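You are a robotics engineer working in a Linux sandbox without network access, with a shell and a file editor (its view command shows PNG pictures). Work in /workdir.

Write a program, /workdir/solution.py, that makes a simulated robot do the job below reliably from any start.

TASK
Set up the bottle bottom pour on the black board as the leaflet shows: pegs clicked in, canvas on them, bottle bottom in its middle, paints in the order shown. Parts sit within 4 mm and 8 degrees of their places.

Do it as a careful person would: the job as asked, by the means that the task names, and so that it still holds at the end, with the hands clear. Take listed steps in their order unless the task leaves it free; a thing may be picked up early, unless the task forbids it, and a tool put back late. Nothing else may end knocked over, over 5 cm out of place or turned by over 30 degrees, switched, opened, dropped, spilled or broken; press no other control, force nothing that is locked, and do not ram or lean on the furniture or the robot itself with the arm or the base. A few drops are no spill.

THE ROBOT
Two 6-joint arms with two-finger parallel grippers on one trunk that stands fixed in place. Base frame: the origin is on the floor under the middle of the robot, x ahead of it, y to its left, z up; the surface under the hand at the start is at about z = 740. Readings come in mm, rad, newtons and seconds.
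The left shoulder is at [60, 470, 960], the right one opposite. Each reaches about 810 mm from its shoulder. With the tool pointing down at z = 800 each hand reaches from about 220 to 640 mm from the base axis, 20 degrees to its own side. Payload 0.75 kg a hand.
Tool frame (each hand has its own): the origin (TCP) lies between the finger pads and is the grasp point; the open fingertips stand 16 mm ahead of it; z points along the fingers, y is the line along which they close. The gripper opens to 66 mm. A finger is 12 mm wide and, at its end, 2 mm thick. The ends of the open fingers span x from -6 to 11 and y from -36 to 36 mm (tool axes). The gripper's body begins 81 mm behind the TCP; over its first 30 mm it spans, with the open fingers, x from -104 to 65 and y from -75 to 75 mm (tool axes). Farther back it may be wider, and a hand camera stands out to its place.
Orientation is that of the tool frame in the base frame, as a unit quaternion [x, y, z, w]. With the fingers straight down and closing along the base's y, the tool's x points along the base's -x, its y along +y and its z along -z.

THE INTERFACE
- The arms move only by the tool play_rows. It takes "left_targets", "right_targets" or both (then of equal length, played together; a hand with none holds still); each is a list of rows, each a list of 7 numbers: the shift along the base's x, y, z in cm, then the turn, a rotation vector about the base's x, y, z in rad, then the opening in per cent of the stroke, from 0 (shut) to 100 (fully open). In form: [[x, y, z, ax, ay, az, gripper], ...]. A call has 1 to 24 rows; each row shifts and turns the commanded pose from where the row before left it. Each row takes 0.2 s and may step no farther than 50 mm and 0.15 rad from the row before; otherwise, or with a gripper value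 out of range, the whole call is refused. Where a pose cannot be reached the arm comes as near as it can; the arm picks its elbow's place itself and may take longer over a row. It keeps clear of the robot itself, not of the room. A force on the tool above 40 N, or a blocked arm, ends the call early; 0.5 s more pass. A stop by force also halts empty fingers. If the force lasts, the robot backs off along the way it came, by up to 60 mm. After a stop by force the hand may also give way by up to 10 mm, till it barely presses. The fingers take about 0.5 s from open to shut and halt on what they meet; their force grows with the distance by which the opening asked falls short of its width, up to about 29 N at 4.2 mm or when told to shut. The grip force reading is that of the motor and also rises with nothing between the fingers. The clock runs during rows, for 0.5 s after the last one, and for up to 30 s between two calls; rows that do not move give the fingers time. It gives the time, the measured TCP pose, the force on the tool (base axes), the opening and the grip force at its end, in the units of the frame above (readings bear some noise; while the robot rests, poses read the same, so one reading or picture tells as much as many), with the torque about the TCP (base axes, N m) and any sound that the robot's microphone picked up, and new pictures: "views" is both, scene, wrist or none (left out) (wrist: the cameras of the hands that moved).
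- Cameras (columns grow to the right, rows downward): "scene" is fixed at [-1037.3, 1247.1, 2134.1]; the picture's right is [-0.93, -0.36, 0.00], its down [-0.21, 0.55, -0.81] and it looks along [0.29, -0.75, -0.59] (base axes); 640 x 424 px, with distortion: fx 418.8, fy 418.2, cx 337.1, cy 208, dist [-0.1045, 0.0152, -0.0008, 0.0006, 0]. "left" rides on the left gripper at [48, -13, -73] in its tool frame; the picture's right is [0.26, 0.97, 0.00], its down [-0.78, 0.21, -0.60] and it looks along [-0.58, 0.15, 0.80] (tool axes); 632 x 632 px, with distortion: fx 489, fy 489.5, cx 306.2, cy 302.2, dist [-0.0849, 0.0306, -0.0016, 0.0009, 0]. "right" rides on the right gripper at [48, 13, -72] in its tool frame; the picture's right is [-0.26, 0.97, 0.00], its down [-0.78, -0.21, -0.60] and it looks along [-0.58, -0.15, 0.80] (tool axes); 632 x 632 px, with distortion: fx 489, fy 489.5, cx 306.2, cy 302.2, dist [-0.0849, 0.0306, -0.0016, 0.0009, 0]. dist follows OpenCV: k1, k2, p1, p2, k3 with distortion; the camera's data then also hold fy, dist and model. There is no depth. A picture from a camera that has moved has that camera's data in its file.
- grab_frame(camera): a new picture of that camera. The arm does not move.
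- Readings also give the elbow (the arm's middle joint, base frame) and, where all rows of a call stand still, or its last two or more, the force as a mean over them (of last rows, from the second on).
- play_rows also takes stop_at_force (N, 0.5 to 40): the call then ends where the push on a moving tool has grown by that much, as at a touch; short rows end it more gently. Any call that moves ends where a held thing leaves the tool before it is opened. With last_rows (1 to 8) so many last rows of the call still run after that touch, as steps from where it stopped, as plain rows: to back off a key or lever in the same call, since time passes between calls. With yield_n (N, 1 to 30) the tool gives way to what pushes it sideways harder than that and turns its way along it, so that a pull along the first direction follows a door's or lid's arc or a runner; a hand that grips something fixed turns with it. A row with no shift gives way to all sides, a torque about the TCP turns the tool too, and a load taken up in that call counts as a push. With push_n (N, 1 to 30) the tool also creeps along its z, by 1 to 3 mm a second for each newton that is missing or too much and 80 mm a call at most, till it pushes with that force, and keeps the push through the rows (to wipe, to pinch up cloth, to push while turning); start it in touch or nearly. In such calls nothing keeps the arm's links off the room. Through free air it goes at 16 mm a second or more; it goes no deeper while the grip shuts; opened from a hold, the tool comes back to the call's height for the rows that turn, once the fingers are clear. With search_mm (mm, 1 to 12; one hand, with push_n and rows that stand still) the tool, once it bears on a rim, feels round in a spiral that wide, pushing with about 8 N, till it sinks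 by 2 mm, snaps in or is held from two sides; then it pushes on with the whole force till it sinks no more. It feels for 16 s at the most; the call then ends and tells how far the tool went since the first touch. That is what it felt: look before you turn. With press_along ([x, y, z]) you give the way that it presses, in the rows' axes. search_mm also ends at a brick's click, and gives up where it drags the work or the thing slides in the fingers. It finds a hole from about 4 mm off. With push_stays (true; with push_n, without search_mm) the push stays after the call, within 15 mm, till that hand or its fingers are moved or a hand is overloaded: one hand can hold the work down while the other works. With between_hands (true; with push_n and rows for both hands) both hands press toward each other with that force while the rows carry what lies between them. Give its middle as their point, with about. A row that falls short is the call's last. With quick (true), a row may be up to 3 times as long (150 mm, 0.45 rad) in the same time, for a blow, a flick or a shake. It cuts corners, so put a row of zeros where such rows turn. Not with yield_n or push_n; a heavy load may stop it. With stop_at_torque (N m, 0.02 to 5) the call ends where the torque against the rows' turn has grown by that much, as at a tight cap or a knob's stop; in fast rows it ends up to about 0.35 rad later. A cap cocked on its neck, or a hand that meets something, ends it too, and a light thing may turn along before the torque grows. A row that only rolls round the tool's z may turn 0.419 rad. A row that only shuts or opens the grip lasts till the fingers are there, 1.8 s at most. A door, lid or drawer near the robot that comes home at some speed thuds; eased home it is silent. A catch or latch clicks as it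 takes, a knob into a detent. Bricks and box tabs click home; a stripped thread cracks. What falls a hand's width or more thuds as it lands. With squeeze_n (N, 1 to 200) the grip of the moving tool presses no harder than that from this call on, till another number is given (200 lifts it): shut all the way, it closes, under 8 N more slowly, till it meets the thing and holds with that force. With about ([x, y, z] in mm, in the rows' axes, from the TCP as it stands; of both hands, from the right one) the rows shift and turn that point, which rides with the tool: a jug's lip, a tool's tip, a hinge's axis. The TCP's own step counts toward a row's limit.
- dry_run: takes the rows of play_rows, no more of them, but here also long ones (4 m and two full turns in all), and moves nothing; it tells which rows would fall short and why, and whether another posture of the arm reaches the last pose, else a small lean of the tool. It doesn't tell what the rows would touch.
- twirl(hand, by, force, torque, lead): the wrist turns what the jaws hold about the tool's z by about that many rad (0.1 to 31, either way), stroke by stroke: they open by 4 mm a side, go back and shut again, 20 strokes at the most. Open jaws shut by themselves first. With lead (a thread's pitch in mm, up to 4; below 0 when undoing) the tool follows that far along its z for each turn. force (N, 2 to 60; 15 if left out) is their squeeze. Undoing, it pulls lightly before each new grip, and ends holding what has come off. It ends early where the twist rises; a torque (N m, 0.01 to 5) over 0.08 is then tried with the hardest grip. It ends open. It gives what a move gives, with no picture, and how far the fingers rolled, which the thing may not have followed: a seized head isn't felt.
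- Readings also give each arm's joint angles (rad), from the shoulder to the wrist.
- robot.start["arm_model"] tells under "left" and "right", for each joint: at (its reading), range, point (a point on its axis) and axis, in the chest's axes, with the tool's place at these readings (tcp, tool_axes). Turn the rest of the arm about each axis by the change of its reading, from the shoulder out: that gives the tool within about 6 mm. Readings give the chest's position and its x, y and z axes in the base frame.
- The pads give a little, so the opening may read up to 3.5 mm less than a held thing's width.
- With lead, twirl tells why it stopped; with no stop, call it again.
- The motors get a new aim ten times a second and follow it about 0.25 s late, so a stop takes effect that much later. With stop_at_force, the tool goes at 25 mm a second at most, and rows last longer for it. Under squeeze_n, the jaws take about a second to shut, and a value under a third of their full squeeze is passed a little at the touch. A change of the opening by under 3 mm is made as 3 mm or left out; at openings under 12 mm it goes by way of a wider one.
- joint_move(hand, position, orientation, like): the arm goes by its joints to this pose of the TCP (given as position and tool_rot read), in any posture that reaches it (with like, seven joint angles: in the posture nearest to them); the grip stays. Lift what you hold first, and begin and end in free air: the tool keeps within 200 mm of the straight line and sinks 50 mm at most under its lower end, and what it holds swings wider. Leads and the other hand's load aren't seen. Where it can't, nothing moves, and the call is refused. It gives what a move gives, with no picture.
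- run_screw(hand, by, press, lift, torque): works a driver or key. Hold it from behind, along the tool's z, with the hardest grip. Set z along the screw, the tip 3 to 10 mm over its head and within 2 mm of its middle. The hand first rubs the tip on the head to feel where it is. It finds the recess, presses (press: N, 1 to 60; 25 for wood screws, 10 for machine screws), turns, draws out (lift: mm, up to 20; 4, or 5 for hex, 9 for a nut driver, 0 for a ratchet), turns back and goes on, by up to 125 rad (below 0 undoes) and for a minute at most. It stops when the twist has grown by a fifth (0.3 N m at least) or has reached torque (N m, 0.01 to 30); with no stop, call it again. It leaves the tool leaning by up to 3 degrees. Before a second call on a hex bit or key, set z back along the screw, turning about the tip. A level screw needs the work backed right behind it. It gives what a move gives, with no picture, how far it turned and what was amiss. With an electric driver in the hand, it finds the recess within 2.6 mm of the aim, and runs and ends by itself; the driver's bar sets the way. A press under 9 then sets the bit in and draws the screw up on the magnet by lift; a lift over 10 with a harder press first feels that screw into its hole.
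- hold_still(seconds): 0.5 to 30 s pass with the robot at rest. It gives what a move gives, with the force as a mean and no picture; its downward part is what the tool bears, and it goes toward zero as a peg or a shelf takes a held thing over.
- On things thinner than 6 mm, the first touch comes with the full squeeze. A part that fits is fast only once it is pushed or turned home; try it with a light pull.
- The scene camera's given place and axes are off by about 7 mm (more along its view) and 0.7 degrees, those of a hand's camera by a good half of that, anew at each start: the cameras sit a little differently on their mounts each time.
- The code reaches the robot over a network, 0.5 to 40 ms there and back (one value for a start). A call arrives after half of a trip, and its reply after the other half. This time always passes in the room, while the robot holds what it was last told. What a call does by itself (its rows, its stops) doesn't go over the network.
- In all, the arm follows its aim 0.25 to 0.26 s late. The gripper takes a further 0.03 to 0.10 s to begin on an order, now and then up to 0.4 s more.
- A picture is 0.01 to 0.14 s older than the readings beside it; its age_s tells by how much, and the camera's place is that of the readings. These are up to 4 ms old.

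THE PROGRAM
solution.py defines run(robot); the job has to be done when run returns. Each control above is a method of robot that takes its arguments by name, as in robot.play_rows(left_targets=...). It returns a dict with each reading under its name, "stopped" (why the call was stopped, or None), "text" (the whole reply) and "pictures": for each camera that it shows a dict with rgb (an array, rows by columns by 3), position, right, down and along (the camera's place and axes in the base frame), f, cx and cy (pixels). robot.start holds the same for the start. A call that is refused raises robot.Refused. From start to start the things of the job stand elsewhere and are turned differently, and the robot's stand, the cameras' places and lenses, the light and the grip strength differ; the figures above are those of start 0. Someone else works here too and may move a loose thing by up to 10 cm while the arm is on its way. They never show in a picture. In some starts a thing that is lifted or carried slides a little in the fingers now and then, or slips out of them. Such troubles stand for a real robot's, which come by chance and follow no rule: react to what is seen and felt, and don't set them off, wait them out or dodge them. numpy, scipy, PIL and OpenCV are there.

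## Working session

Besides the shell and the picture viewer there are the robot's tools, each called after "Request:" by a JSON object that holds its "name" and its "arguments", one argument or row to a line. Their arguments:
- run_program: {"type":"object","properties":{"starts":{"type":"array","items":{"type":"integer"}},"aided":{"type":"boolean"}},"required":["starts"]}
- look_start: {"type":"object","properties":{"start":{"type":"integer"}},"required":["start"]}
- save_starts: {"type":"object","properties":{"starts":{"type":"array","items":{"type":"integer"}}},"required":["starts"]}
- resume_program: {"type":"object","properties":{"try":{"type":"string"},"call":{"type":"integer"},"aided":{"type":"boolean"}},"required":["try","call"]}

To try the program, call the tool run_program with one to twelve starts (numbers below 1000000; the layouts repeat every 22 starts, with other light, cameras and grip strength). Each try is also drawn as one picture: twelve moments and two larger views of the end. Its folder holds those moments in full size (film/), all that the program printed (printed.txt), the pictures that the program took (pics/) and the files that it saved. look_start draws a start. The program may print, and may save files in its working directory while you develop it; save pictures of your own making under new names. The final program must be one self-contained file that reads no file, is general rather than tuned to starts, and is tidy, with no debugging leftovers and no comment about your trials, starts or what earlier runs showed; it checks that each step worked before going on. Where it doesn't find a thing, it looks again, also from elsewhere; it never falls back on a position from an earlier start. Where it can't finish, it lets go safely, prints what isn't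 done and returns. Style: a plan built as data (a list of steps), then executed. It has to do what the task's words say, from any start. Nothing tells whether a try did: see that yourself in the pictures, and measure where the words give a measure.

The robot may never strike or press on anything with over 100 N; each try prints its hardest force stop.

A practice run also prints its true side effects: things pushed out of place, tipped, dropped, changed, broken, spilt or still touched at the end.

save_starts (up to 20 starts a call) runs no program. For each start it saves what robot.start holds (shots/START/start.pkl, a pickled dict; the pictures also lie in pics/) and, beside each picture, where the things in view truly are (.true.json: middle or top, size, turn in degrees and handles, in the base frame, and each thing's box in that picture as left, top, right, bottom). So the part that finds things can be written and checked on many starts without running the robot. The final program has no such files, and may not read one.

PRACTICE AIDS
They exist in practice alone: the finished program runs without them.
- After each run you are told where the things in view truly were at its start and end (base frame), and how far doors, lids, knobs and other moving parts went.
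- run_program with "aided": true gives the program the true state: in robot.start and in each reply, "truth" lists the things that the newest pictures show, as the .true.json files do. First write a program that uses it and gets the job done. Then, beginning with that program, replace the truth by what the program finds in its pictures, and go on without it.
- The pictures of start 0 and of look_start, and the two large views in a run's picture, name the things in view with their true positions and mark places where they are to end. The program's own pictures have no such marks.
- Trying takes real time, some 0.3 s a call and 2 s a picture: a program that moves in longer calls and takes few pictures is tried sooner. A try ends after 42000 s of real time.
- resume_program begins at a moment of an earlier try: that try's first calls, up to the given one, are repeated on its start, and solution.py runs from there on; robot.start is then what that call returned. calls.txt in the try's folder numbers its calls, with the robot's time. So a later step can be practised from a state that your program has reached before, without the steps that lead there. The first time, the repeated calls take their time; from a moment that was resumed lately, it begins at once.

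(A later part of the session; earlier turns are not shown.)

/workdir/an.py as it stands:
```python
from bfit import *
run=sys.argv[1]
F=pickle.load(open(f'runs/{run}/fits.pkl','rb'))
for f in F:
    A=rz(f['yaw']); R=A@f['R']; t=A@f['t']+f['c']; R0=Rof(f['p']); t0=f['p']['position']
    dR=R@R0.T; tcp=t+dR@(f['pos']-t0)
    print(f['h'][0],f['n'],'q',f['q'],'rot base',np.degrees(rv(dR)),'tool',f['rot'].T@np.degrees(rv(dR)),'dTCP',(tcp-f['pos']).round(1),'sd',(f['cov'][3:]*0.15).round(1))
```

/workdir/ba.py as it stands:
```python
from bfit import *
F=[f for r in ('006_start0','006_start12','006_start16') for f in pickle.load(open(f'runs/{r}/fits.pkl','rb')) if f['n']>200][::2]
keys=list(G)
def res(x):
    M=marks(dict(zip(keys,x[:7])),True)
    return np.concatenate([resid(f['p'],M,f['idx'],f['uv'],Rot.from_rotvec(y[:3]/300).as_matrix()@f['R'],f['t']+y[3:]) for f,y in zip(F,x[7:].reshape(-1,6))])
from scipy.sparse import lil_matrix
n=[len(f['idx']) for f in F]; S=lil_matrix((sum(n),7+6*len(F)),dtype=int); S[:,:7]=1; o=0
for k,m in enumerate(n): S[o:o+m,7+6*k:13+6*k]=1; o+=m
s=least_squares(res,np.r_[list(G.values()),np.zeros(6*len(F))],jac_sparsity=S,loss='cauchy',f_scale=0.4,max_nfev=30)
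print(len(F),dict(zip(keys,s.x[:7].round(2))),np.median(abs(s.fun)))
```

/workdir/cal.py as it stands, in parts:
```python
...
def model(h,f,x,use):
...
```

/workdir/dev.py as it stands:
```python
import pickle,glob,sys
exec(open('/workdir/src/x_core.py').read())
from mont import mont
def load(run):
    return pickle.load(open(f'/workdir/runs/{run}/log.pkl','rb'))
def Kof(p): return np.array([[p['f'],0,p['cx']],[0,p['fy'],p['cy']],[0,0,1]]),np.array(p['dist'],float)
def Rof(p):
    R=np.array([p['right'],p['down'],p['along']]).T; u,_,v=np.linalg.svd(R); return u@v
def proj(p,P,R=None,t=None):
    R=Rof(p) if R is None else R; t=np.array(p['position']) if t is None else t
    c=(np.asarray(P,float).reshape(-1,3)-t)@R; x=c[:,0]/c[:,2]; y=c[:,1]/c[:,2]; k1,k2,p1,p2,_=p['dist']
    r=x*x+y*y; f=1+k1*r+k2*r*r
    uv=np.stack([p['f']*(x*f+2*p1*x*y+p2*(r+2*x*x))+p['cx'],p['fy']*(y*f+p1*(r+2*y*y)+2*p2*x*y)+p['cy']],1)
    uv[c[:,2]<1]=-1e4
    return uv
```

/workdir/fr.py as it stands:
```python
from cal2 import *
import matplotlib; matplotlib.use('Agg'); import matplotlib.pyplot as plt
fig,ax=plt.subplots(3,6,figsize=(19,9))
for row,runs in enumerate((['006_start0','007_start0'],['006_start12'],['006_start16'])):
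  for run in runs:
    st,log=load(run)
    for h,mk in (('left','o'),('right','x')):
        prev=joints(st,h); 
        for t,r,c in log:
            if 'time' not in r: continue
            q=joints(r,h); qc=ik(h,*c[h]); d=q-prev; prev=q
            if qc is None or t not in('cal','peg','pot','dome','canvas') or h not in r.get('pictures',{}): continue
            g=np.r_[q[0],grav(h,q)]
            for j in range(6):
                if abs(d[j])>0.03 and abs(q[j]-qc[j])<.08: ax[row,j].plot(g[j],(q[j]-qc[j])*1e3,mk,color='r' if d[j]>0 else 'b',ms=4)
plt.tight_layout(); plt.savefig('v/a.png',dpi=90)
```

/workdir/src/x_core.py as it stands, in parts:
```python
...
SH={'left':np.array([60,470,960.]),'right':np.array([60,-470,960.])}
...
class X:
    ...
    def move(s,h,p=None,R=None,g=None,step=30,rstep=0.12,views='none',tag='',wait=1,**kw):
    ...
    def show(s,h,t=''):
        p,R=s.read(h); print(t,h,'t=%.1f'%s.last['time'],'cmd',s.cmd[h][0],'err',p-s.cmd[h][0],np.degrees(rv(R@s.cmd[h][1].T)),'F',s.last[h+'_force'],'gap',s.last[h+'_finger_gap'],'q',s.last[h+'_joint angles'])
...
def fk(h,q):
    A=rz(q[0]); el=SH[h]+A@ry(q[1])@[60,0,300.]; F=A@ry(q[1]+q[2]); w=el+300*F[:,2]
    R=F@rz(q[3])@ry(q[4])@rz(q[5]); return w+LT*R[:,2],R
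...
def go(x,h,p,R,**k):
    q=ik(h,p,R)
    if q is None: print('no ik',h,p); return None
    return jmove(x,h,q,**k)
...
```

View /workdir/v/a.png

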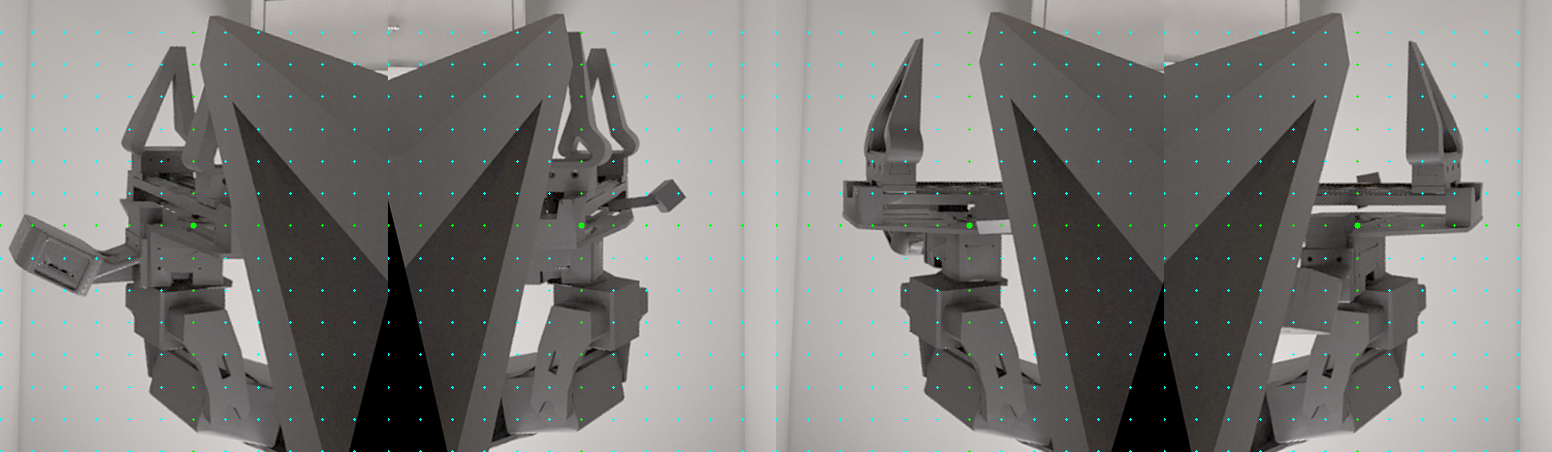

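```bash
cd /workdir; df -h . | tail -1; python - <<'E'
from cal2 import *
np.set_printoptions(precision=2,suppress=True,linewidth=200)
A=[];B=[];Dn=[]
for run in ('006_start0','006_start12','006_start16'):
    cal=pickle.load(open(f'runs/{run}/cal.pkl','rb')); F=pickle.load(open(f'runs/{run}/fits.pkl','rb'))
    for h in SH:
        print(run,h,cal[h][0][:6],'sag',cal[h][0][18:23])
        S=[f for f in F if f['h']==h]
        for a,b in zip(S,S[1:]):
            q=b['q']; lev=[(60*np.cos(q[1])+300*np.sin(q[1]))/1000,300*np.sin(q[1]+q[2])/1000,(fk(h,np.r_[0,q[1:]])[1][0,2])*.2]
            A.append(np.r_[1,lev]); B.append((b['q']-b['qc'])*1e3); Dn.append(b['qc']-a['qc'])
A,B,Dn=map(np.array,(A,B,Dn))
for j in range(6):
    for s in (1,-1):
        m=Dn[:,j]*s>0.08
        c=np.linalg.lstsq(A[m],B[m,j],rcond=None)[0]; print(j,s,m.sum(),'mean %.1f sd %.1f'%(B[m,j].mean(),B[m,j].std()),'coef',c,'res %.1f'%(B[m,j]-A[m]@c).std())
E
```

```text
/dev/vda        252G  1.9G   80G   3% /
006_start0 left [-0.56  0.11  1.03  1.15 -2.55 -1.38] sag [ 0.06 -0.23 -0.    0.03  0.07]
006_start0 right [-1.47  0.57  0.01  4.43 -2.97  1.85] sag [-0.03  0.04  0.17  0.12  0.  ]
006_start12 left [ 0.21  0.71 -0.33 -0.8  -0.67 -3.54] sag [ 0.02 -0.11 -0.23 -0.13  0.07]
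006_start12 right [-1.2   1.47 -0.79  4.19 -4.04  0.76] sag [-0.02  0.12  0.24 -0.01 -0.01]
006_start16 left [ 1.35 -0.43 -0.72 -5.79 -4.1   7.7 ] sag [-0.03  0.1  -0.08 -0.12 -0.1 ]
006_start16 right [-0.87 -0.44 -0.71  0.9  -0.5  -2.84] sag [ 0.02  0.04 -0.21 -0.07  0.03]
0 1 64 mean -0.2 sd 6.8 coef [-29.87 -30.57 138.4  -75.7 ] res 5.9
0 -1 54 mean 3.7 sd 6.8 coef [-15.75 -29.11  92.26 -25.6 ] res 6.4
1 1 66 mean 8.9 sd 21.7 coef [-124.66  170.95  306.78  114.44] res 19.6
1 -1 66 mean 35.4 sd 15.3 coef [-115.32  112.38  457.24   93.32] res 10.6
2 1 69 mean -23.2 sd 17.1 coef [  79.17  -42.87 -323.58  -75.07] res 15.8
2 -1 64 mean -25.0 sd 44.8 coef [ 216.37 -281.63 -571.45 -229.32] res 41.7
3 1 52 mean -16.5 sd 29.8 coef [-171.34   39.99  530.91  -51.42] res 28.3
3 -1 64 mean 7.6 sd 29.1 coef [  24.35   63.26 -191.29  430.49] res 21.8
4 1 61 mean 29.6 sd 33.1 coef [-208.66   81.34  728.86  277.9 ] res 30.0
4 -1 67 mean 36.3 sd 21.2 coef [-71.07  83.37 298.13 126.36] res 19.3
5 1 106 mean -1.2 sd 27.2 coef [  52.5   -22.57 -138.56 -189.12] res 26.0
5 -1 0 mean nan sd nan coef [0. 0. 0. 0.] res nan<stdin>:16: RuntimeWarning: Mean of empty slice.
numpy/_core/_methods.py:144: RuntimeWarning: invalid value encountered in scalar divide
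  ret = ret.dtype.type(ret / rcount)
numpy/_core/_methods.py:222: RuntimeWarning: Degrees of freedom <= 0 for slice
  ret = _var(a, axis=axis, dtype=dtype, out=out, ddof=ddof,
numpy/_core/_methods.py:180: RuntimeWarning: invalid value encountered in divide
  arrmean = um.true_divide(arrmean, div, out=arrmean,
numpy/_core/_methods.py:214: RuntimeWarning: invalid value encountered in scalar divide
  ret = ret.dtype.type(ret / rcount)
```

```bash
cd /workdir; mkdir -p old p d; mv src an.py ba.py fr.py old/ 2>/dev/null; sed -i 's#/workdir/src/x_core.py#/workdir/old/src/x_core.py#' dev.py
cat > p/10_geometry.py <<'E'
"""Sets up the bottle bottom pour: pegs, canvas, bottle bottom and paints on the black board.

The arms first calibrate themselves on the markings of the board. Every part is then found by
fitting its outline to pictures of the hand cameras, brought to its place and looked at again.
Lengths are in mm, angles in rad; a pose is a 4 x 4 matrix in the calibrated base frame.
"""
import itertools
import math
from dataclasses import dataclass, field

import cv2
import numpy as np
from scipy.optimize import least_squares
from scipy.spatial.transform import Rotation


class Trouble(Exception):
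    """Something did not go as planned; the step looks again and has another go."""


# ------------------------------------------------------------------------------ geometry

X, Y, Z = np.eye(3)
rad = np.radians


def turn(axis, angle):
    """Pose turned about axis 0, 1 or 2. An array of angles gives an array of poses."""
    angle = np.asarray(angle, float)
    i, j = (axis + 1) % 3, (axis + 2) % 3
    pose = np.zeros(angle.shape + (4, 4))
    pose[..., axis, axis] = pose[..., 3, 3] = 1
    pose[..., i, i] = pose[..., j, j] = np.cos(angle)
    pose[..., j, i] = np.sin(angle)
    pose[..., i, j] = -np.sin(angle)
    return pose


def shift(x=0.0, y=0.0, z=0.0):
    """Pose shifted by x, y, z. Arrays give an array of poses."""
    offset = np.stack(np.broadcast_arrays(x, y, z), -1)
    pose = np.zeros(offset.shape[:-1] + (4, 4)) + np.eye(4)
    pose[..., :3, 3] = offset
    return pose


def make_pose(rotation, position):
    pose = shift(*position)
    pose[:3, :3] = rotation
    return pose


def twist(vector):
    """Pose from a shift and a rotation vector."""
    return make_pose(Rotation.from_rotvec(vector[3:]).as_matrix(), vector[:3])


def difference(a, b):
    """Shift and rotation vector, in base axes, that take pose b to pose a."""
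    rotation = Rotation.from_matrix(a[:3, :3] @ b[:3, :3].T)
    return np.r_[a[:3, 3] - b[:3, 3], rotation.as_rotvec()]


def displaced(pose, step):
    """The pose shifted and turned about its own origin, in base axes."""
    return make_pose(twist(step)[:3, :3] @ pose[:3, :3], pose[:3, 3] + step[:3])


def inverse(pose):
    return np.linalg.inv(pose)


def carry(pose, points):
    """Points given in the frame of a pose (or of many poses), in the frame outside it."""
    return np.asarray(points, float) @ np.swapaxes(pose[..., :3, :3], -1, -2) + (
        pose[..., None, :3, 3] if pose.ndim > 2 else pose[:3, 3])


def norm(vector):
    return np.linalg.norm(vector, axis=-1)


def unit(vector):
    return vector / np.maximum(norm(vector), 1e-9)[..., None]


def wrap(angle, period=2 * math.pi):
    return (angle + period / 2) % period - period / 2


def heading(vector):
    return math.atan2(vector[1], vector[0])


def lean(pose):
    """Angle between the z axis of a pose and the vertical."""
    return math.acos(np.clip(pose[2, 2], -1, 1))


def grid(*axes):
    """All combinations of the values on the axes, as one flat array per axis."""
    return [axis.ravel() for axis in np.meshgrid(*axes, indexing='ij')]


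def circle(radius, count, z=0.0):
    angles = np.arange(count) * 2 * math.pi / count
    return np.stack([radius * np.cos(angles), radius * np.sin(angles), np.full(count, z)], 1)


DOWNWARD = turn(1, math.pi)


def pointing(azimuth, tilt, roll=0.0):
    """Orientation with z down, tilted toward an azimuth and then rolled about z."""
    return turn(2, azimuth) @ turn(1, -np.asarray(tilt)) @ DOWNWARD @ turn(2, roll)


E
cat > p/20_body.py <<'E'
# ------------------------------------------------------------------------------ the robot's body

SHOULDERS = {'left': (60, 470, 960), 'right': (60, -470, 960)}
SIDES = {'left': 1, 'right': -1}
JOINT_SLOTS = [0, 1, 3, 4, 5, 6]
JOINT_SIGNS = {'left': np.array([-1, 1, 1, -1, 1, -1]), 'right': np.ones(6)}
JOINT_RANGES = np.array([[-3.054, -1.815, 0.035, -3.054, -1.832, -3.054],
                         [3.054, 1.221, 3.106, 3.054, 2.199, 3.054]])
JOINT_AXES = [2, 1, 1, 2, 1, 2]
ELBOW_OFFSET, LINK, HAND = 60.0, 300.0, 199.7
STROKE = 66.0
FINGERTIP = 16.0


def joint_frames(q):
    """Frames of the six joints and of the tool, seen from the shoulder."""
    links = [shift(), shift(ELBOW_OFFSET, 0, LINK), shift(z=LINK), shift(), shift(), shift(z=HAND)]
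    frames, pose = [], np.eye(4)
    for j, (axis, link) in enumerate(zip(JOINT_AXES, links)):
        pose = pose @ turn(axis, q[..., j])
        frames.append(pose)
        pose = pose @ link
    return frames + [pose]


def jacobian(q):
    *frames, tool = joint_frames(q)
    axes = np.array([frame[:3, axis] for frame, axis in zip(frames, JOINT_AXES)])
    levers = tool[:3, 3] - np.array([frame[:3, 3] for frame in frames])
    return np.vstack([np.cross(axes, levers).T, axes.T])


def joint_angles(tool, bend):
    """Angles for tool poses seen from the shoulder, with the wrist bent to side +1 or -1."""
    wrist = tool[..., :3, 3] - HAND * tool[..., :3, 2]
    upper, kink = math.hypot(ELBOW_OFFSET, LINK), math.atan2(ELBOW_OFFSET, LINK)
    cosine = (norm(wrist) ** 2 - upper ** 2 - LINK ** 2) / (2 * upper * LINK)
    elbow = np.arccos(np.where(abs(cosine) < 1, cosine, np.nan))
    waist = np.arctan2(wrist[..., 1], wrist[..., 0])
    shoulder = (np.arctan2(norm(wrist[..., :2]), wrist[..., 2]) - kink
                - np.arctan2(LINK * np.sin(elbow), upper + LINK * np.cos(elbow)))
    m = np.swapaxes(turn(2, waist) @ turn(1, shoulder + elbow + kink), -1, -2) @ tool
    return np.stack([waist, shoulder, elbow + kink,
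                     np.arctan2(bend * m[..., 1, 2], bend * m[..., 0, 2]),
                     bend * np.arccos(np.clip(m[..., 2, 2], -1, 1)),
                     np.arctan2(bend * m[..., 2, 1], -bend * m[..., 2, 0])], -1)


# Sections of a finger: z, least and greatest x, and y of its two faces beyond half the gap.
FINGER = np.array([[16, -2, 8, 0, 2.5], [8, -5, 10, 0.7, 6], [0, -7.5, 11.5, 1.5, 9],
                   [-10, -11, 13.5, 2.5, 13.5], [-20, -14.5, 15.5, 3, 17.5],
                   [-30, -18, 17.5, 4, 22], [-40, -21, 20, 5, 26], [-54, -25, 25, 5, 32],
                   [-70, -22, 22, 4, 33]])
# The rest of the hand as balls: x, y, z and radius.
PALM = np.array([(x, y, -91, 16) for x in (-9, 9) for y in range(-63, 64, 18)]
                + [(x, y, z, 12) for x, z in ((-94, -106), (-72, -132), (-68, -112), (-88, -122))
                   for y in (-14, 14)]
                + [(55, y, -82, 13) for y in (-13, 13)]
                + [(34, 0, -92, 14), (-45, 0, -125, 22), (0, 0, -125, 38), (0, 0, -160, 48),
                   (0, 0, -200, 42)], float)


def finger_corners(gap, side):
    return np.array([(x, side * (gap / 2 + y), z) for z, x0, x1, y0, y1 in FINGER
                     for x in (x0, (x0 + x1) / 2, x1) for y in (y0, y1)])


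def hand_balls(gap):
    """The hand at a finger gap as balls; far from the tips they are given a little extra room."""
    corners = np.vstack([finger_corners(gap, 1), finger_corners(gap, -1)])
    return np.vstack([np.c_[corners, np.clip((8 - corners[:, 2]) / 20, 0, 3)], PALM])


@dataclass
class Block:
    """An obstacle: a box, or a cylinder about z, centred on a pose."""
    pose: np.ndarray
    half: tuple
    round: bool = False

    def distance(self, points):
        local = abs((points - self.pose[:3, 3]) @ self.pose[:3, :3])
        if self.round:
            outside = [np.hypot(local[..., 0], local[..., 1]) - self.half[0]]
        else:
            outside = [local[..., 0] - self.half[0], local[..., 1] - self.half[1]]
        outside = np.array(outside + [local[..., 2] - self.half[2]])
        return np.sqrt((np.maximum(outside, 0) ** 2).sum(0)) + np.minimum(outside.max(0), 0)


def clearance(points, radii, blocks):
    """Least distance from each set of balls (sets by balls by 3) to the blocks."""
    least = np.full(len(points), 200.0)
    middles = points.mean(1)
    spreads = (norm(points - middles[:, None]) + radii).max(1)
    for block in blocks:
        near = block.distance(middles) - spreads < least
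        if near.any():
            least[near] = np.minimum(least[near], (block.distance(points[near]) - radii).min(1))
    return least


E
cat > p/30_view.py <<'E'
# ------------------------------------------------------------------------------ pictures

def nominal_mount(hand):
    """Pose of a hand's camera (x right, y down, z ahead) in the tool frame, as designed."""
    side = SIDES[hand]
    return (shift(48.2, -12.7 * side, -72) @ turn(2, rad(165.15) * side) @ turn(1, rad(36.64))
            @ turn(2, rad(-90)))


def sample(image, pixels):
    """Values of a float image at pixel places; NaN outside of it."""
    flat = np.nan_to_num(pixels, nan=-9).reshape(-1, 2).astype(np.float32)
    padded = np.vstack([flat, np.zeros((-len(flat) % 1024 or 1024, 2), np.float32)])
    values = cv2.remap(image, padded.reshape(-1, 1024, 2), None, cv2.INTER_LINEAR,
                       borderMode=cv2.BORDER_CONSTANT, borderValue=(np.nan,) * 4)
    tail = image.shape[2:]
    return values.reshape(-1, *tail)[:len(flat)].reshape(pixels.shape[:-1] + tail)


class View:
    """A picture of a hand camera with the pose that it was taken from."""

    def __init__(self, picture, tool, mount, gap):
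        self.rgb = np.asarray(picture['rgb'], np.uint8)
        self.lens = np.array([[picture['f'], 0, picture['cx']],
                              [0, picture.get('fy', picture['f']), picture['cy']], [0, 0, 1]])
        self.distortion = np.array(picture.get('dist', np.zeros(5)), float)
        self.tool, self.pose, self.gap = tool, tool @ mount, gap
        self.layers = {}
        hidden = np.zeros(self.rgb.shape[:2], np.uint8)
        for side in (1, -1):
            corners = self.project(carry(tool, finger_corners(gap, side)[:48]), clip=False)
            cv2.fillConvexPoly(hidden, cv2.convexHull(corners.round().astype(np.int32)), 1)
        dark = cv2.blur(self.rgb.max(2), (3, 3)) < 105
        near = cv2.dilate(hidden, np.ones((41, 41), np.uint8)) > 0
        self.hidden = near & dark | (cv2.erode(hidden, np.ones((41, 41), np.uint8)) > 0)
        self.fingers = hidden > 0

    @property
    def eye(self):
        return self.pose[:3, 3]

    def project(self, points, clip=True):
        """Pixel places of points; NaN for those far outside the field of view."""
        local = (np.asarray(points, float) - self.eye) @ self.pose[:3, :3]
        depth = np.maximum(local[..., 2], 1e-3)
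        x, y = local[..., 0] / depth, local[..., 1] / depth
        k1, k2, p1, p2 = self.distortion[:4]
        square = np.minimum(x * x + y * y, 1.4)
        radial = 1 + k1 * square + k2 * square ** 2
        bent = np.stack([x * radial + 2 * p1 * x * y + p2 * (square + 2 * x * x),
                         y * radial + p1 * (square + 2 * y * y) + 2 * p2 * x * y], -1)
        pixels = bent * self.lens[[0, 1], [0, 1]] + self.lens[:2, 2]
        return np.where((square < 1.4)[..., None], pixels, np.nan) if clip else pixels

    def rays(self, pixels):
        flat = np.asarray(pixels, float).reshape(-1, 1, 2)
        ideal = cv2.undistortPoints(flat, self.lens, self.distortion).reshape(-1, 2)
        return unit(np.c_[ideal, np.ones(len(ideal))]) @ self.pose[:3, :3].T

    def on_level(self, pixels, z):
        """Where the rays through pixels meet the level plane at height z."""
        rays = self.rays(pixels)
        return self.eye + rays * ((z - self.eye[2]) / np.minimum(rays[:, 2:], -1e-3))

    def layer(self, paint):
        """The float image paint(rgb), with NaN where the fingers hide the scene."""
        if paint not in self.layers:
            image = np.array(paint(self.rgb.astype(np.float32)), np.float32)
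            image[self.fingers] = np.nan
            self.layers[paint] = image
        return self.layers[paint]

    def read(self, paint, points):
        return sample(self.layer(paint), self.project(points))


def paleness(rgb):
    return rgb.min(2)


def level_grid(centre, reach, step):
    """Points of a square, level grid: rows run along y, columns along x."""
    ticks = np.arange(-reach, reach + step / 2, step)
    x, y = np.meshgrid(ticks, ticks)
    return np.stack([x, y, 0 * x], -1) + centre


# ------------------------------------------------------------------------------ fitting outlines

@dataclass
class Outline:
    """Points on the contours of a thing, in its frame, with the directions across them.

    A width above 0 marks a bright line of that width; 0 an edge with the thing on the inner side.
    """
    points: np.ndarray
    across: np.ndarray
    along: np.ndarray
    width: np.ndarray

    def __add__(self, other):
        return Outline(*(np.concatenate(pair) for pair in zip(vars(self).values(),
                                                              vars(other).values())))

    def __getitem__(self, index):
        return Outline(*(part[index] for part in vars(self).values()))

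    def at(self, pose):
        rotation = pose[:3, :3].T
        return Outline(carry(pose, self.points), self.across @ rotation, self.along @ rotation,
                       self.width)


def ring(radius, count, z=0.0, width=0.0):
    outward = circle(1, count)
    return Outline(circle(radius, count, z), outward, np.cross(Z, outward), np.full(count, width))


def rectangle(half_x, half_y, count, width=0.0):
    spread = np.linspace(-0.93, 0.93, count)[:, None]
    sides = []
    for outward, along, out, half in ((X, Y, half_x, half_y), (Y, X, half_y, half_x)):
        for sign in (1, -1):
            sides.append(Outline(sign * out * outward + spread * half * along,
                                 np.tile(sign * outward, (count, 1)), np.tile(along, (count, 1)),
                                 np.full(count, width)))
    return sum(sides[1:], sides[0])


def image_normals(view, outline):
    """Pixels of an outline, its outward normals in the picture, and pixels per mm across it."""
    pixels = view.project(outline.points)
    normals = unit(view.project(outline.points + 0.1 * outline.along) - pixels)[:, ::-1] * [1, -1]
    scale = ((view.project(outline.points + 0.1 * outline.across) - pixels) * normals).sum(1) * 10
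    return pixels, normals * np.where(scale < 0, -1, 1)[:, None], abs(scale)


def snap(view, outline, paint, span, contrast):
    """Seeks each point of an outline across it, up to span mm away, in a layer of the view.

    Returns the indices of the points found, their pixels, the normals there, and how many of the
    points were in sight.
    """
    pixels, normals, scale = image_normals(view, outline)
    reach = np.clip(span * view.lens[0, 0] / norm(outline.points - view.eye), 2.0, 45.0)
    flank = np.clip(np.nan_to_num(outline.width * scale) / 2 + 2, 2, 10)
    edge = outline.width == 0
    flank = np.round(np.where(edge, 1.5, flank) * 2).astype(int)
    half, pad = int(2 * reach.max()) + 3, flank.max()
    steps = np.arange(-half - pad, half + pad + 1) / 2
    profiles = sample(view.layer(paint), pixels[:, None] + steps[:, None] * normals[:, None])
    rows, columns = np.arange(len(pixels))[:, None], np.arange(pad, pad + 2 * half + 1)
    inner = profiles[rows, columns - flank[:, None]]
    outer = profiles[rows, columns + flank[:, None]]
    if profiles.ndim == 3:
        response = norm(inner - outer)
    else:
        response = np.where(edge[:, None], inner - outer,
                            profiles[rows, columns] - np.maximum(inner, outer))
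    offsets = steps[columns]
    in_sight = np.isfinite(response[:, half])
    response = np.nan_to_num(response)
    weighted = response * np.clip(1 - 0.6 * (offsets / reach[:, None]) ** 2, 0, None)
    best = np.where(abs(offsets) <= reach[:, None], weighted, 0).argmax(1)
    peak = response[rows[:, 0], best]
    around = abs(np.arange(len(offsets)) - best[:, None]) <= flank[:, None] + 1
    weights = np.clip(response - peak[:, None] / 2, 0, None) * around
    found = np.flatnonzero(in_sight & (peak > contrast))
    shifts = (weights[found] @ offsets) / weights[found].sum(1)
    return found, pixels[found] + shifts[:, None] * normals[found], normals[found], in_sight.sum()


@dataclass
class Fit:
    """The pose that fits best, and how many outline points in sight agree with it."""
    pose: np.ndarray
    hits: int
    in_sight: int
    points: np.ndarray
    spread: np.ndarray

    @property
    def share(self):
        return self.hits / max(self.in_sight, 1)


def fit_outline(views, outline_for, pose, freedom, spans, paint, contrast):
    """Moves a pose until the outline lies on what the views show.

    outline_for(eye) gives the outline as seen from a place in the thing's frame. freedom holds
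    how far the pose may be expected to shift and turn, in base axes.
    """
    start, freedom = pose, np.array(freedom, float)
    for span in spans:
        matches, in_sight = [], 0
        for view in views:
            outline = outline_for(carry(inverse(pose), view.eye))
            found, pixels, normals, count = snap(view, outline.at(pose), paint, span, contrast)
            in_sight += count
            if len(found):
                matches.append((view, outline.points[found], pixels, normals))
        if not matches:
            return Fit(start, 0, in_sight, np.zeros((0, 3)), freedom)
        for _ in range(4):
            rows, misses, tolerances = [], [], []
            for view, points, pixels, normals in matches:
                points = carry(pose, points)
                here = view.project(points, clip=False)
                slope = np.stack([((view.project(points + 0.1 * axis, clip=False) - here)
                                   * normals).sum(1) * 10 for axis in np.eye(3)], 1)
                rows.append(np.c_[slope, np.cross(points - pose[:3, 3], slope)] * freedom)
                misses.append(((pixels - here) * normals).sum(1))
                tolerances.append(np.maximum(norm(slope) * span / 3, 0.6))
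            rows, misses, tolerances = map(np.concatenate, (rows, misses, tolerances))
            weights = 1 / (tolerances ** 2 + misses ** 2)
            information = rows.T @ (rows * weights[:, None]) + np.eye(6)
            pull = rows.T @ (weights * misses) - difference(pose, start) / np.maximum(freedom, 1e-6)
            pose = displaced(pose, np.linalg.solve(information, pull) * freedom)
    agree = abs(misses) < np.maximum(tolerances * 1.5, 1.2)
    points = np.concatenate([match[1] for match in matches])[agree]
    return Fit(pose, int(agree.sum()), int(in_sight), points,
               np.sqrt(np.diag(np.linalg.inv(information))) * freedom)


E
cat > p/40_board.py <<'E'
# ------------------------------------------------------------------------------ the black board

TABLE = 740.0
BOARD_TOP, BOARD_HALF = 761.0, 150.0
SQUARE_MIDDLE = np.array([0, -50.0, 0])
HOLES = [SQUARE_MIDDLE + (62 * u, 62 * v, 0) for v in (1, -1) for u in (1, -1)]
SOCKETS = [np.array([58.0 * k, 102, 0]) for k in range(-2, 3)]
MARKINGS = sum([ring(5.7, 12, width=1.5).at(shift(*hole)) for hole in HOLES]
               + [ring(21.1, 24, width=1.5).at(shift(*socket)) for socket in SOCKETS],
               rectangle(78.1, 78.1, 30, width=2.5).at(shift(*SQUARE_MIDDLE)))


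def seek_markings(view, guess, yaws):
    """Coarse pose of the board: its white lines are matched in a top view of the picture."""
    step, reach, size = 2.0, 300, 170
    plan = view.read(paleness, level_grid([*guess[:2, 3], BOARD_TOP], reach, step))
    known = np.isfinite(plan)
    lines = cv2.morphologyEx(np.where(known, plan, 255), cv2.MORPH_TOPHAT, np.ones((5, 5)))
    lines = np.clip(lines - 6, 0, 30) * cv2.erode(known.astype(np.uint8), np.ones((5, 5)))
    lines = cv2.GaussianBlur(lines, (0, 0), 1.2)
    lines -= cv2.GaussianBlur(lines, (0, 0), 5)
    best = (-math.inf,)
    for scale, yaw in itertools.product((0.93, 0.965, 1, 1.035, 1.07), yaws):
        stencil = np.zeros((size, size), np.float32)
        dots = np.round(carry(turn(2, yaw), MARKINGS.points) * scale / step + size / 2).astype(int)
        stencil[dots[:, 1], dots[:, 0]] = 1
        _, score, _, corner = cv2.minMaxLoc(cv2.matchTemplate(lines, stencil, cv2.TM_CCORR))
        best = max(best, (score, scale, yaw, corner))
    _, scale, yaw, corner = best
    seen = np.r_[guess[:2, 3] + (np.array(corner) + size / 2) * step - reach, BOARD_TOP]
    return shift(*(view.eye + (seen - view.eye) / scale)) @ turn(2, yaw)


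def fit_markings(views, guess, freedom, spans=(7, 5, 3, 1.5, 1.5)):
    return fit_outline(views, lambda eye: MARKINGS, guess, freedom, spans, paleness, 12)


def board_as_seen(view, guess, yaw_doubt):
    """The pose at which one view sees the board, free in all six ways, or None."""
    yaws = heading(guess[:, 0]) + np.arange(-yaw_doubt, yaw_doubt + 0.01, rad(2.5))
    fit = fit_markings([view], seek_markings(view, guess, yaws), [30, 30, 30, 0.2, 0.2, 0.2])
    return fit if fit.hits > 110 and fit.share > 0.7 else None


E
cat > p/50_arm.py <<'E'
# ------------------------------------------------------------------------------ an arm

# Expected size of the errors of an arm: joint offsets, pose of its foot, pose of its camera.
ARM_ERRORS = np.array([0.012] * 3 + [0.04] * 3 + [6] * 3 + [0.01] * 3 + [4] * 3 + [0.005] * 3)
JOINT_COST = np.array([1.0, 1.0, 1.0, 0.5, 0.5, 0.3])


def friction_lag(q, rising):
    """How far the joints come to rest from their aim after a rising or a falling move."""
    reach = norm(joint_frames(q)[3][..., :2, 3]) / 1000
    up = np.zeros(q.shape) + [-0.002, 0.004, -0.003, -0.004, -0.004, -0.002]
    down = np.zeros(q.shape) + [0.002, 0.008, 0.012, 0.005, 0.006, 0.002]
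    down[..., 1] += 0.07 * reach
    return np.where(rising, up, down)


class Arm:
    """One arm: its calibrated model, its latest readings and the ways to move it."""

    def __init__(self, robot, hand):
        self.robot, self.hand = robot, hand
        self.errors = np.zeros(len(ARM_ERRORS))
        self.load = np.zeros((0, 4))
        self.note(robot.start)
        self.opening = min(self.gap, STROKE)
        self.aim = self.q.copy()
        self.rising = np.ones(6, bool)

    # The model.

    @property
    def foot(self):
        return shift(*SHOULDERS[self.hand]) @ twist(self.errors[6:12])

    @property
    def mount(self):
        return displaced(nominal_mount(self.hand), self.errors[12:])

    @property
    def tool(self):
        return self.tool_at(self.q)

    def tool_at(self, q):
        """Where the tool truly is at these joint readings."""
        return self.foot @ joint_frames(q + self.errors[:6])[-1]

    def read_pose(self, q):
        """Where the robot takes the tool to be at these joint readings."""
        return shift(*SHOULDERS[self.hand]) @ joint_frames(q)[-1]

    def solve(self, tools, bend):
        """Joint readings for true tool poses; NaN where these lie out of reach."""
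        q = joint_angles(inverse(self.foot) @ tools, bend) - self.errors[:6]
        inside = (q > JOINT_RANGES[0] + 0.07) & (q < JOINT_RANGES[1] - 0.07)
        return np.where((inside.all(-1) & (q[..., 2] > 0.36))[..., None], q, np.nan)

    def azimuth_of(self, point):
        return heading(np.asarray(point)[:2] - self.foot[:2, 3])

    def room(self, q, blocks, balls=None):
        """Clearance of the hand, its load and the forearm at each row of joint readings."""
        balls = np.vstack([hand_balls(self.opening), self.load]) if balls is None else balls
        frames = joint_frames(np.atleast_2d(q) + self.errors[:6])
        forearm = carry(self.foot @ frames[2], np.outer([120, 180, 240], Z))
        points = np.concatenate([carry(self.foot @ frames[-1], balls[:, :3]), forearm], 1)
        return clearance(points, np.r_[balls[:, 3], 40, 40, 40], blocks)

    # Readings.

    def note(self, reply):
        """Takes in a reply. The finer pose reading sharpens the joint readings."""
        name = self.hand + '_'
        q = np.array(reply[name + 'joint angles'])[JOINT_SLOTS] * JOINT_SIGNS[self.hand]
        pose = make_pose(Rotation.from_quat(reply[name + 'tool_rot']).as_matrix(),
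                         reply[name + 'position'])
        noise = np.array([0.1] * 3 + [0.001] * 3)
        slopes = jacobian(q) / noise[:, None]
        self.q = q + np.linalg.solve(slopes.T @ slopes + np.eye(6) / 0.001 ** 2,
                                     slopes.T @ (difference(pose, self.read_pose(q)) / noise))
        self.gap = reply[name + 'finger_gap']
        self.reply = reply
        return reply

    def photograph(self):
        picture = self.robot.grab_frame(camera=self.hand)['pictures'][self.hand]
        return View(picture, self.tool, self.mount, self.gap)

    # Moves.

    def swing(self, q):
        """Goes by the joints to these readings, through free air."""
        moving = abs(q - self.q) > 0.004
        self.rising = np.where(moving, q > self.q, self.rising)
        aim = np.where(moving, q - friction_lag(q, self.rising), self.aim + q - self.q)
        pose, like = self.read_pose(aim), np.zeros(7)
        like[JOINT_SLOTS] = aim * JOINT_SIGNS[self.hand]
        try:
            self.note(self.robot.joint_move(
                hand=self.hand, position=pose[:3, 3].tolist(), like=like.tolist(),
                orientation=Rotation.from_matrix(pose[:3, :3]).as_quat().tolist()))
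        except self.robot.Refused as refusal:
            raise Trouble(f'the {self.hand} arm refused a move: {refusal}') from None
        self.aim = aim
        if self.reply['stopped']:
            raise Trouble(f"the {self.hand} arm stopped: {self.reply['stopped']}")

    def play(self, aims, rest=1, **options):
        """Plays rows through these joint aims, then rests for some rows."""
        poses = self.read_pose(np.vstack([self.aim, *aims]))
        steps = [difference(b, a) * [0.1, 0.1, 0.1, 1, 1, 1] for a, b in zip(poses, poses[1:])]
        rows = [[*map(float, step), float(100 * self.opening / STROKE)]
                for step in steps + [np.zeros(6)] * rest]
        self.aim = np.vstack([self.aim, *aims])[-1]
        for first in range(0, len(rows), 24):
            reply = self.note(self.robot.play_rows(
                **{self.hand + '_targets': rows[first:first + 24]}, **options))
            if reply['stopped'] or 'out of reach' in reply['text']:
                self.aim = self.q - friction_lag(self.q, self.rising)
                return reply['stopped'] or 'out of reach'
        return None

    def grip(self, opening, squeeze=None):
        self.opening = float(np.clip(opening, 0, STROKE))
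        self.play([], rest=3, **({'squeeze_n': squeeze} if squeeze else {}))

    def glide(self, goal, pace=12.0, **options):
        """Moves the tool straight to a true pose, pace mm a row, allowing for joint friction."""
        start = self.tool
        step = difference(goal, start)
        count = math.ceil(max(norm(step[:3]) / pace, norm(step[3:]) / 0.08, 1))
        tools = np.array([displaced(start, step * (k + 1) / count) for k in range(count)])
        path = self.solve(tools, np.sign(self.q[4] + self.errors[4]))
        if np.isnan(path).any() or abs(np.diff(np.vstack([self.q, path]), axis=0)).max() > 0.6:
            raise Trouble(f'the {self.hand} arm has no straight way')
        aims, held = [], self.q
        extra = self.q - self.aim - friction_lag(self.q, self.rising)
        for q in path:
            moving = abs(q - held) > 0.0012
            rising = np.where(moving, q > held, self.rising)
            extra = np.where(rising == self.rising, extra, 0)
            held, self.rising = np.where(moving, q, held), rising
            aims.append(held - friction_lag(held, rising) - extra)
        return self.play(aims, **options)

    def settle(self, goal, tolerance=0.8, tries=4):
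        """Corrects the tool's pose in free air until the readings agree with the goal."""
        for _ in range(tries):
            error = difference(goal, self.tool)
            if norm(error[:3]) < tolerance and norm(error[3:]) < 0.02 * tolerance:
                break
            self.glide(goal)

    def route(self, goal, blocks):
        """Joint waypoints from here to the goal that keep clear of the blocks, or None."""
        def free(a, b, margin):
            count = int(max(abs(b - a) * JOINT_COST) / 0.03) + 2
            return self.room(np.linspace(a, b, count), blocks).min() > margin

        def raised(q, height):
            return q - np.array([0, 1, 0, 0, 0, 0]) * height

        margin = min(25, 0.7 * self.room([self.q, goal], blocks).min() - 0.5)
        middle = (self.q + goal) / 2
        ways = [[]] + [[raised(middle, h)] for h in (0.15, 0.3)]
        ways += [[raised(self.q, h), raised(goal, h)] for h in (0.12, 0.25, 0.4, 0.6)]
        detours = np.random.default_rng(0).normal(size=(60, 6)) * [0.3, 0.3, 0.3, 0.5, 0.5, 0.5]
        ways += [[raised(self.q, 0.1), raised(middle, 0.3) + d, raised(goal, 0.1)] for d in detours]
        for way in ways:
            stops = np.array([self.q, *way, goal])
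            inside = ((stops[1:-1] > JOINT_RANGES[0] + 0.1) & (stops[1:-1] < JOINT_RANGES[1] - 0.1))
            if inside.all() and all(free(a, b, margin) for a, b in zip(stops, stops[1:])):
                return stops
        return None

    def travel(self, goal, blocks):
        stops = self.route(goal, blocks)
        if stops is None:
            raise Trouble(f'the {self.hand} arm has no free way')
        for a, b in zip(stops, stops[1:]):
            count = int(max(abs(b - a) * JOINT_COST) / 0.55) + 1
            for q in np.linspace(a, b, count + 1)[1:]:
                self.swing(q)

    def viewpoints(self, target, distances, azimuths, tilts):
        """Joint readings from which the camera looks at a target in the given directions."""
        distance, azimuth, tilt, roll = grid(distances, azimuths, tilts, rad(range(0, 360, 20)))
        cameras = shift(*target) @ pointing(azimuth, tilt, roll) @ shift(z=-distance)
        q = np.vstack([self.solve(cameras @ inverse(self.mount), bend) for bend in (1, -1)])
        return q[np.isfinite(q[:, 0])]

    def easiest(self, options, blocks, margin=25, penalty=0.0):
        """Of many joint readings, the nearest that leave enough room, or None."""
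        cost = abs(options - self.q) @ JOINT_COST + penalty
        for batch in np.array_split(options[np.argsort(cost)], len(options) // 100 + 1):
            clear = self.room(batch, blocks) > margin if len(batch) else []
            if np.any(clear):
                return batch[np.argmax(clear)]
        return None


E
cat > p/60_calibrate.py <<'E'
# ------------------------------------------------------------------------------ calibration

PLATFORM = Block(shift(-115, 0, 790), (300, 700, 45))
TABLETOP = Block(shift(500, 0, TABLE - 200), (900, 1200, 200))
# Until the things have been found, the hands keep above them and short of the table's back.
UNKNOWN = [Block(shift(500, 0, 620), (900, 1200, 200)), Block(shift(940, 0, 900), (300, 900, 130)),
           PLATFORM]
AHEAD = np.array([470, 0, BOARD_TOP])


def calibrate(arms, sightings, board):
    """Fits the errors of the arms and the board's pose to sightings of the board.

    A sighting is an arm, its joint readings, some marked points and the directions in which its
    camera saw them. Returns the board's pose and the miss of each sighting, in rad.
    """
    size = len(ARM_ERRORS)

    def apply(values):
        for k, arm in enumerate(arms):
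            arm.errors = values[k * size:(k + 1) * size] * ARM_ERRORS
        return displaced(board, np.r_[values[-3:-1] * 10, 0, 0, 0, values[-1] / 20])

    def misses(values):
        pose = apply(values)
        return np.array([unit(carry(inverse(arm.tool_at(q) @ arm.mount) @ pose, points)) - rays
                         for arm, q, points, rays in sightings])

    start = np.concatenate([arm.errors / ARM_ERRORS for arm in arms] + [np.zeros(3)])
    values = least_squares(lambda v: np.r_[misses(v).ravel() / 0.0015, v[:-3]], start,
                           loss='soft_l1', f_scale=2).x
    return apply(values), norm(misses(values)).mean(1)


def sighting(arm, view, fit):
    points = fit.points[np.linspace(0, len(fit.points) - 1, 12).astype(int)]
    return arm, arm.q, points, unit(carry(inverse(view.pose) @ fit.pose, points))


def varied_postures(arm, target, count, blocks):
    """Postures that look at the target and differ as much as can be, in a handy order."""
    azimuths = arm.azimuth_of(target) + rad([-70, -35, 0, 35, 70, 140, -140])
    options = arm.viewpoints(target, [230, 300, 370], azimuths, rad([12, 28, 42]))
    options = options[(abs(options[:, 3]) < 1.9) & (abs(options[:, 5]) < 2.8)]
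    options = options[np.random.default_rng(0).permutation(len(options))[:600]]
    options = options[arm.room(options, blocks) > 45]
    chosen, apart = [], np.full(len(options), np.inf)
    while len(options) and len(chosen) < count:
        chosen.append(options[apart.argmax()])
        apart = np.minimum(apart, norm((options - chosen[-1]) * [2, 1.5, 1.5, 0.8, 1, 0.5]))
    while chosen:
        yield chosen.pop(int(np.argmin(abs(np.array(chosen) - arm.q) @ JOINT_COST)))


E
cat > d/log.py <<'E'
# ---- development only: log of all calls
import pickle, time as _time
np.set_printoptions(precision=2, suppress=True, linewidth=170)
class Spy:
    def __init__(s, robot):
        s._r = robot; s.start = robot.start; s.Refused = robot.Refused; s.log = []; s.truth = {}; s.views = []; s.tag = ''
    def __getattr__(s, name):
        f = getattr(s._r, name)
        def call(**k):
            t = _time.time(); r = f(**k)
            s.log.append((name, k, {a: b for a, b in r.items() if a != 'pictures'}, _time.time() - t, s.tag))
            return r
        return call
    def save(s, **extra):
        pickle.dump(dict(log=s.log, views=s.views, start={a: b for a, b in s.start.items() if a != 'pictures'}, **extra), open('log.pkl', 'wb'))
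def _photograph(arm):
    r = arm.robot.grab_frame(camera=arm.hand); picture = r['pictures'][arm.hand]
    arm.robot.views.append(dict(hand=arm.hand, q=arm.q.copy(), gap=arm.gap, errors=arm.errors.copy(), tag=arm.robot.tag, call=len(arm.robot.log), truth=r.get('truth'),
                                meta={a: b for a, b in picture.items() if a != 'rgb'}))
    return View(picture, arm.tool, arm.mount, arm.gap)
Arm.photograph = _photograph
_swing = Arm.swing
LAGS = []
def _swing2(arm, q):
    q0 = arm.q.copy(); _swing(arm, q); LAGS.append((arm.hand, q0, q.copy(), arm.aim.copy(), arm.q.copy()))
Arm.swing = _swing2
E
cat > d/survey.py <<'E'
def run(robot):
    robot = Spy(robot); arms = [Arm(robot, h) for h in SIDES]; out = {}
    try:
        body(robot, arms, out)
    finally:
        robot.save(lags=LAGS, errors={a.hand: a.errors for a in arms}, **out)
def park(arm):
    s = SIDES[arm.hand]
    arm.travel(arm.solve(shift(330, 470 * s, 1010) @ pointing(0, 0.3), 1), UNKNOWN)
def body(robot, arms, out):
    for a in arms: park(a)
    board = None; S = []; robot.tag = 'cal'
    for a in arms:
        if board is None:
            a.travel(a.easiest(a.viewpoints(AHEAD, [430], [a.azimuth_of(AHEAD)], rad([15])), UNKNOWN), UNKNOWN)
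            v = a.photograph(); t = _time.time(); f = board_as_seen(v, shift(*AHEAD), math.pi)
            print('first', f and (f.hits, f.share, f.pose[:3, 3], heading(f.pose[:, 0])), _time.time() - t)
            S.append(sighting(a, v, f)); board = shift(*f.pose[:2, 3], BOARD_TOP) @ turn(2, heading(f.pose[:, 0]))
        o = []
        for q in varied_postures(a, board[:3, 3], 12, UNKNOWN):
            a.travel(q, UNKNOWN); v = a.photograph(); f = board_as_seen(v, board, rad(10))
            o.append(f and f.hits)
            if f: S.append(sighting(a, v, f))
            if f and len(o) in (2, 5): board, m = calibrate(arms, S, board)
        t = _time.time(); board, m = calibrate(arms, S, board); print(o, 'miss', (m * 1e3).max().round(2), (m * 1e3).mean().round(2), _time.time() - t)
        park(a)
    out['board'] = board
    for a in arms:
        s = SIDES[a.hand]; robot.tag = 'survey'
        for x, y, tilt, az in ((370, 200, 8, 0), (370, 430, 8, 0), (620, 430, 22, 0), (620, 200, 22, 0), (480, 320, 40, 0), (480, 320, 40, -80 * s), (480, 320, 40, 70 * s)):
            tgt = np.array([x, y * s - (40 if s < 0 else 0), 750])
            q = a.easiest(a.viewpoints(tgt, [370, 400], rad([az - 10, az + 10]), rad([tilt])), UNKNOWN)
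            if q is None: print('none', x, y, tilt, az); continue
            a.travel(q, UNKNOWN); a.photograph()
        robot.tag = 'leaflet'
        tgt = np.array([760, 0, 850])
        a.travel(a.easiest(a.viewpoints(tgt, [480], rad([-15 * s]), rad([60])), UNKNOWN), UNKNOWN); a.photograph()
        park(a)
    print('time', a.reply['time'], 'calls', len(robot.log), {n: round(float(np.mean([l[3] for l in robot.log if l[0] == n])), 2) for n in set(l[0] for l in robot.log)})
E
cat > build.sh <<'E'
#!/bin/bash
# build.sh [dev files...]: solution.py = p/*.py + dev files
cd /workdir; cat p/*.py > solution.py; for f in "$@"; do cat d/$f.py >> solution.py; done; python -m py_compile solution.py && wc -l solution.py
E
chmod +x build.sh; ./build.sh log survey
```

```text
807 solution.py
```

Request:
{"name": "run_program", "arguments": {
  "starts": [0],
  "aided": true
}}

```text
start 0: the program crashed; ended at 9 s after 8 calls; force stops 0; side effects: none; picture: runs/009_start0/film.png
truly, at the start (base frame, mm): black pouring board middle [436.0, -47.0, 750.0], turned -91.0 degrees; small blank canvas middle [495.0, 250.0, 787.0], turned -91.0 degrees; small bottle bottom middle [338.0, -253.0, 762.0], turned -73.0 degrees; navy paint pot middle [395.0, -517.0, 760.0], turned 4.0 degrees; white paint pot middle [486.0, -294.0, 775.0], turned -133.0 degrees; turquoise paint pot middle [583.0, -441.0, 775.0], turned 34.0 degrees; green paint pot middle [348.0, -350.0, 775.0], turned -91.0 degrees; yellow paint pot middle [499.0, -393.0, 775.0], turned 24.0 degrees; red peg middle [384.0, 318.0, 758.0], turned -78.0 degrees; red peg middle [522.0, 125.0, 749.0], turned -108.0 degrees; paint pot board middle [448.0, -350.0, 744.0], turned -90.0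 degrees; canvas board middle [445.0, 252.0, 759.0], turned -91.0 degrees; pouring leaflet middle [786.0, -30.0, 873.0], turned -93.0 degrees
truly, at the end (base frame, mm): black pouring board middle [436.0, -47.0, 750.0], turned -91.0 degrees; small blank canvas middle [495.0, 250.0, 787.0], turned -91.0 degrees; small bottle bottom middle [338.0, -253.0, 762.0], turned -73.0 degrees; navy paint pot middle [395.0, -517.0, 760.0], turned 4.0 degrees; white paint pot middle [486.0, -294.0, 775.0], turned -133.0 degrees; turquoise paint pot middle [583.0, -441.0, 775.0], turned 34.0 degrees; green paint pot middle [348.0, -350.0, 775.0], turned -91.0 degrees; yellow paint pot middle [499.0, -393.0, 775.0], turned 24.0 degrees; red peg middle [256.0, 207.0, 749.0], turned 95.0 degrees; red peg middle [384.0, 318.0, 758.0], turned -78.0 degrees; red peg middle [522.0, 125.0, 749.0], turned -108.0 degrees; paint pot board middle [448.0, -350.0, 744.0], turned -90.0 degrees; canvas board middle [445.0, 252.0, 759.0], turned -91.0 degrees
Traceback (most recent call last):
  File "solution.py", line 772, in run
    body(robot, arms, out)
    ~~~~^^^^^^^^^^^^^^^^^^
  File "solution.py", line 784, in body
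    v = a.photograph(); t = _time.time(); f = board_as_seen(v, shift(*AHEAD), math.pi)
                                              ~~~~~~~~~~~~~^^^^^^^^^^^^^^^^^^^^^^^^^^^
  File "solution.py", line 485, in board_as_seen
    fit = fit_markings([view], seek_markings(view, guess, yaws), [30, 30, 30, 0.2, 0.2, 0.2])
                               ~~~~~~~~~~~~~^^^^^^^^^^^^^^^^^^^
  File "solution.py", line 470, in seek_markings
    stencil[dots[:, 1], dots[:, 0]] = 1
    ~~~~~~~^^^^^^^^^^^^^^^^^^^^^^^^
IndexError: index 170 is out of bounds for axis 1 with size 170
```

```bash
cd /workdir; sed -i 's/step, reach, size = 2.0, 300, 170/step, reach, size = 2.0, 360, 200/' p/40_board.py; ./build.sh log survey
```

```text
807 solution.py
```

Request:
{"name": "run_program", "arguments": {
  "starts": [0],
  "aided": true
}}

```text
start 0: the program ran to its end; ended at 179 s after 145 calls; force stops 0; side effects: none; picture: runs/010_start0/film.png
truly, at the start (base frame, mm): black pouring board middle [436.0, -47.0, 750.0], turned -91.0 degrees; small blank canvas middle [495.0, 250.0, 787.0], turned -91.0 degrees; small bottle bottom middle [338.0, -253.0, 762.0], turned -73.0 degrees; navy paint pot middle [395.0, -517.0, 760.0], turned 4.0 degrees; white paint pot middle [486.0, -294.0, 775.0], turned -133.0 degrees; turquoise paint pot middle [583.0, -441.0, 775.0], turned 34.0 degrees; green paint pot middle [348.0, -350.0, 775.0], turned -91.0 degrees; yellow paint pot middle [499.0, -393.0, 775.0], turned 24.0 degrees; red peg middle [384.0, 318.0, 758.0], turned -78.0 degrees; red peg middle [522.0, 125.0, 749.0], turned -108.0 degrees; paint pot board middle [448.0, -350.0, 744.0], turned -90.0 degrees; canvas board middle [445.0, 252.0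, 759.0], turned -91.0 degrees; pouring leaflet middle [786.0, -30.0, 873.0], turned -93.0 degrees
truly, at the end (base frame, mm): black pouring board middle [436.0, -47.0, 750.0], turned -91.0 degrees; small blank canvas middle [495.0, 250.0, 787.0], turned -91.0 degrees; small bottle bottom middle [338.0, -253.0, 762.0], turned -73.0 degrees; navy paint pot middle [395.0, -517.0, 760.0], turned 4.0 degrees; white paint pot middle [486.0, -294.0, 775.0], turned -133.0 degrees; turquoise paint pot middle [583.0, -441.0, 775.0], turned 34.0 degrees; green paint pot middle [348.0, -350.0, 775.0], turned -91.0 degrees; yellow paint pot middle [499.0, -393.0, 775.0], turned 24.0 degrees; red peg middle [307.0, 348.0, 758.0], turned -31.0 degrees; red peg middle [384.0, 318.0, 758.0], turned -78.0 degrees; red peg middle [522.0, 125.0, 749.0], turned -108.0 degrees; paint pot board middle [448.0, -350.0, 744.0], turned -90.0 degrees; canvas board middle [445.0, 252.0, 759.0], turned -91.0 degrees
first (251, 0.996031746031746, array([427.84, -46.2 , 759.26]), -1.6039728438262828) 3.075375556945801
[266, 286, 270, 263, 288, 260, 281, 252, 282, 288, 269, 258] miss 1.79 0.79 0.6186530590057373
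[256, 288, 279, 274, 287, 246, 208, 278, 203, 231, 221, 277] miss 2.02 0.92 1.4053623676300049
time 179.3 calls 145 {'joint_move': 1.01, 'grab_frame': 0.84}
```

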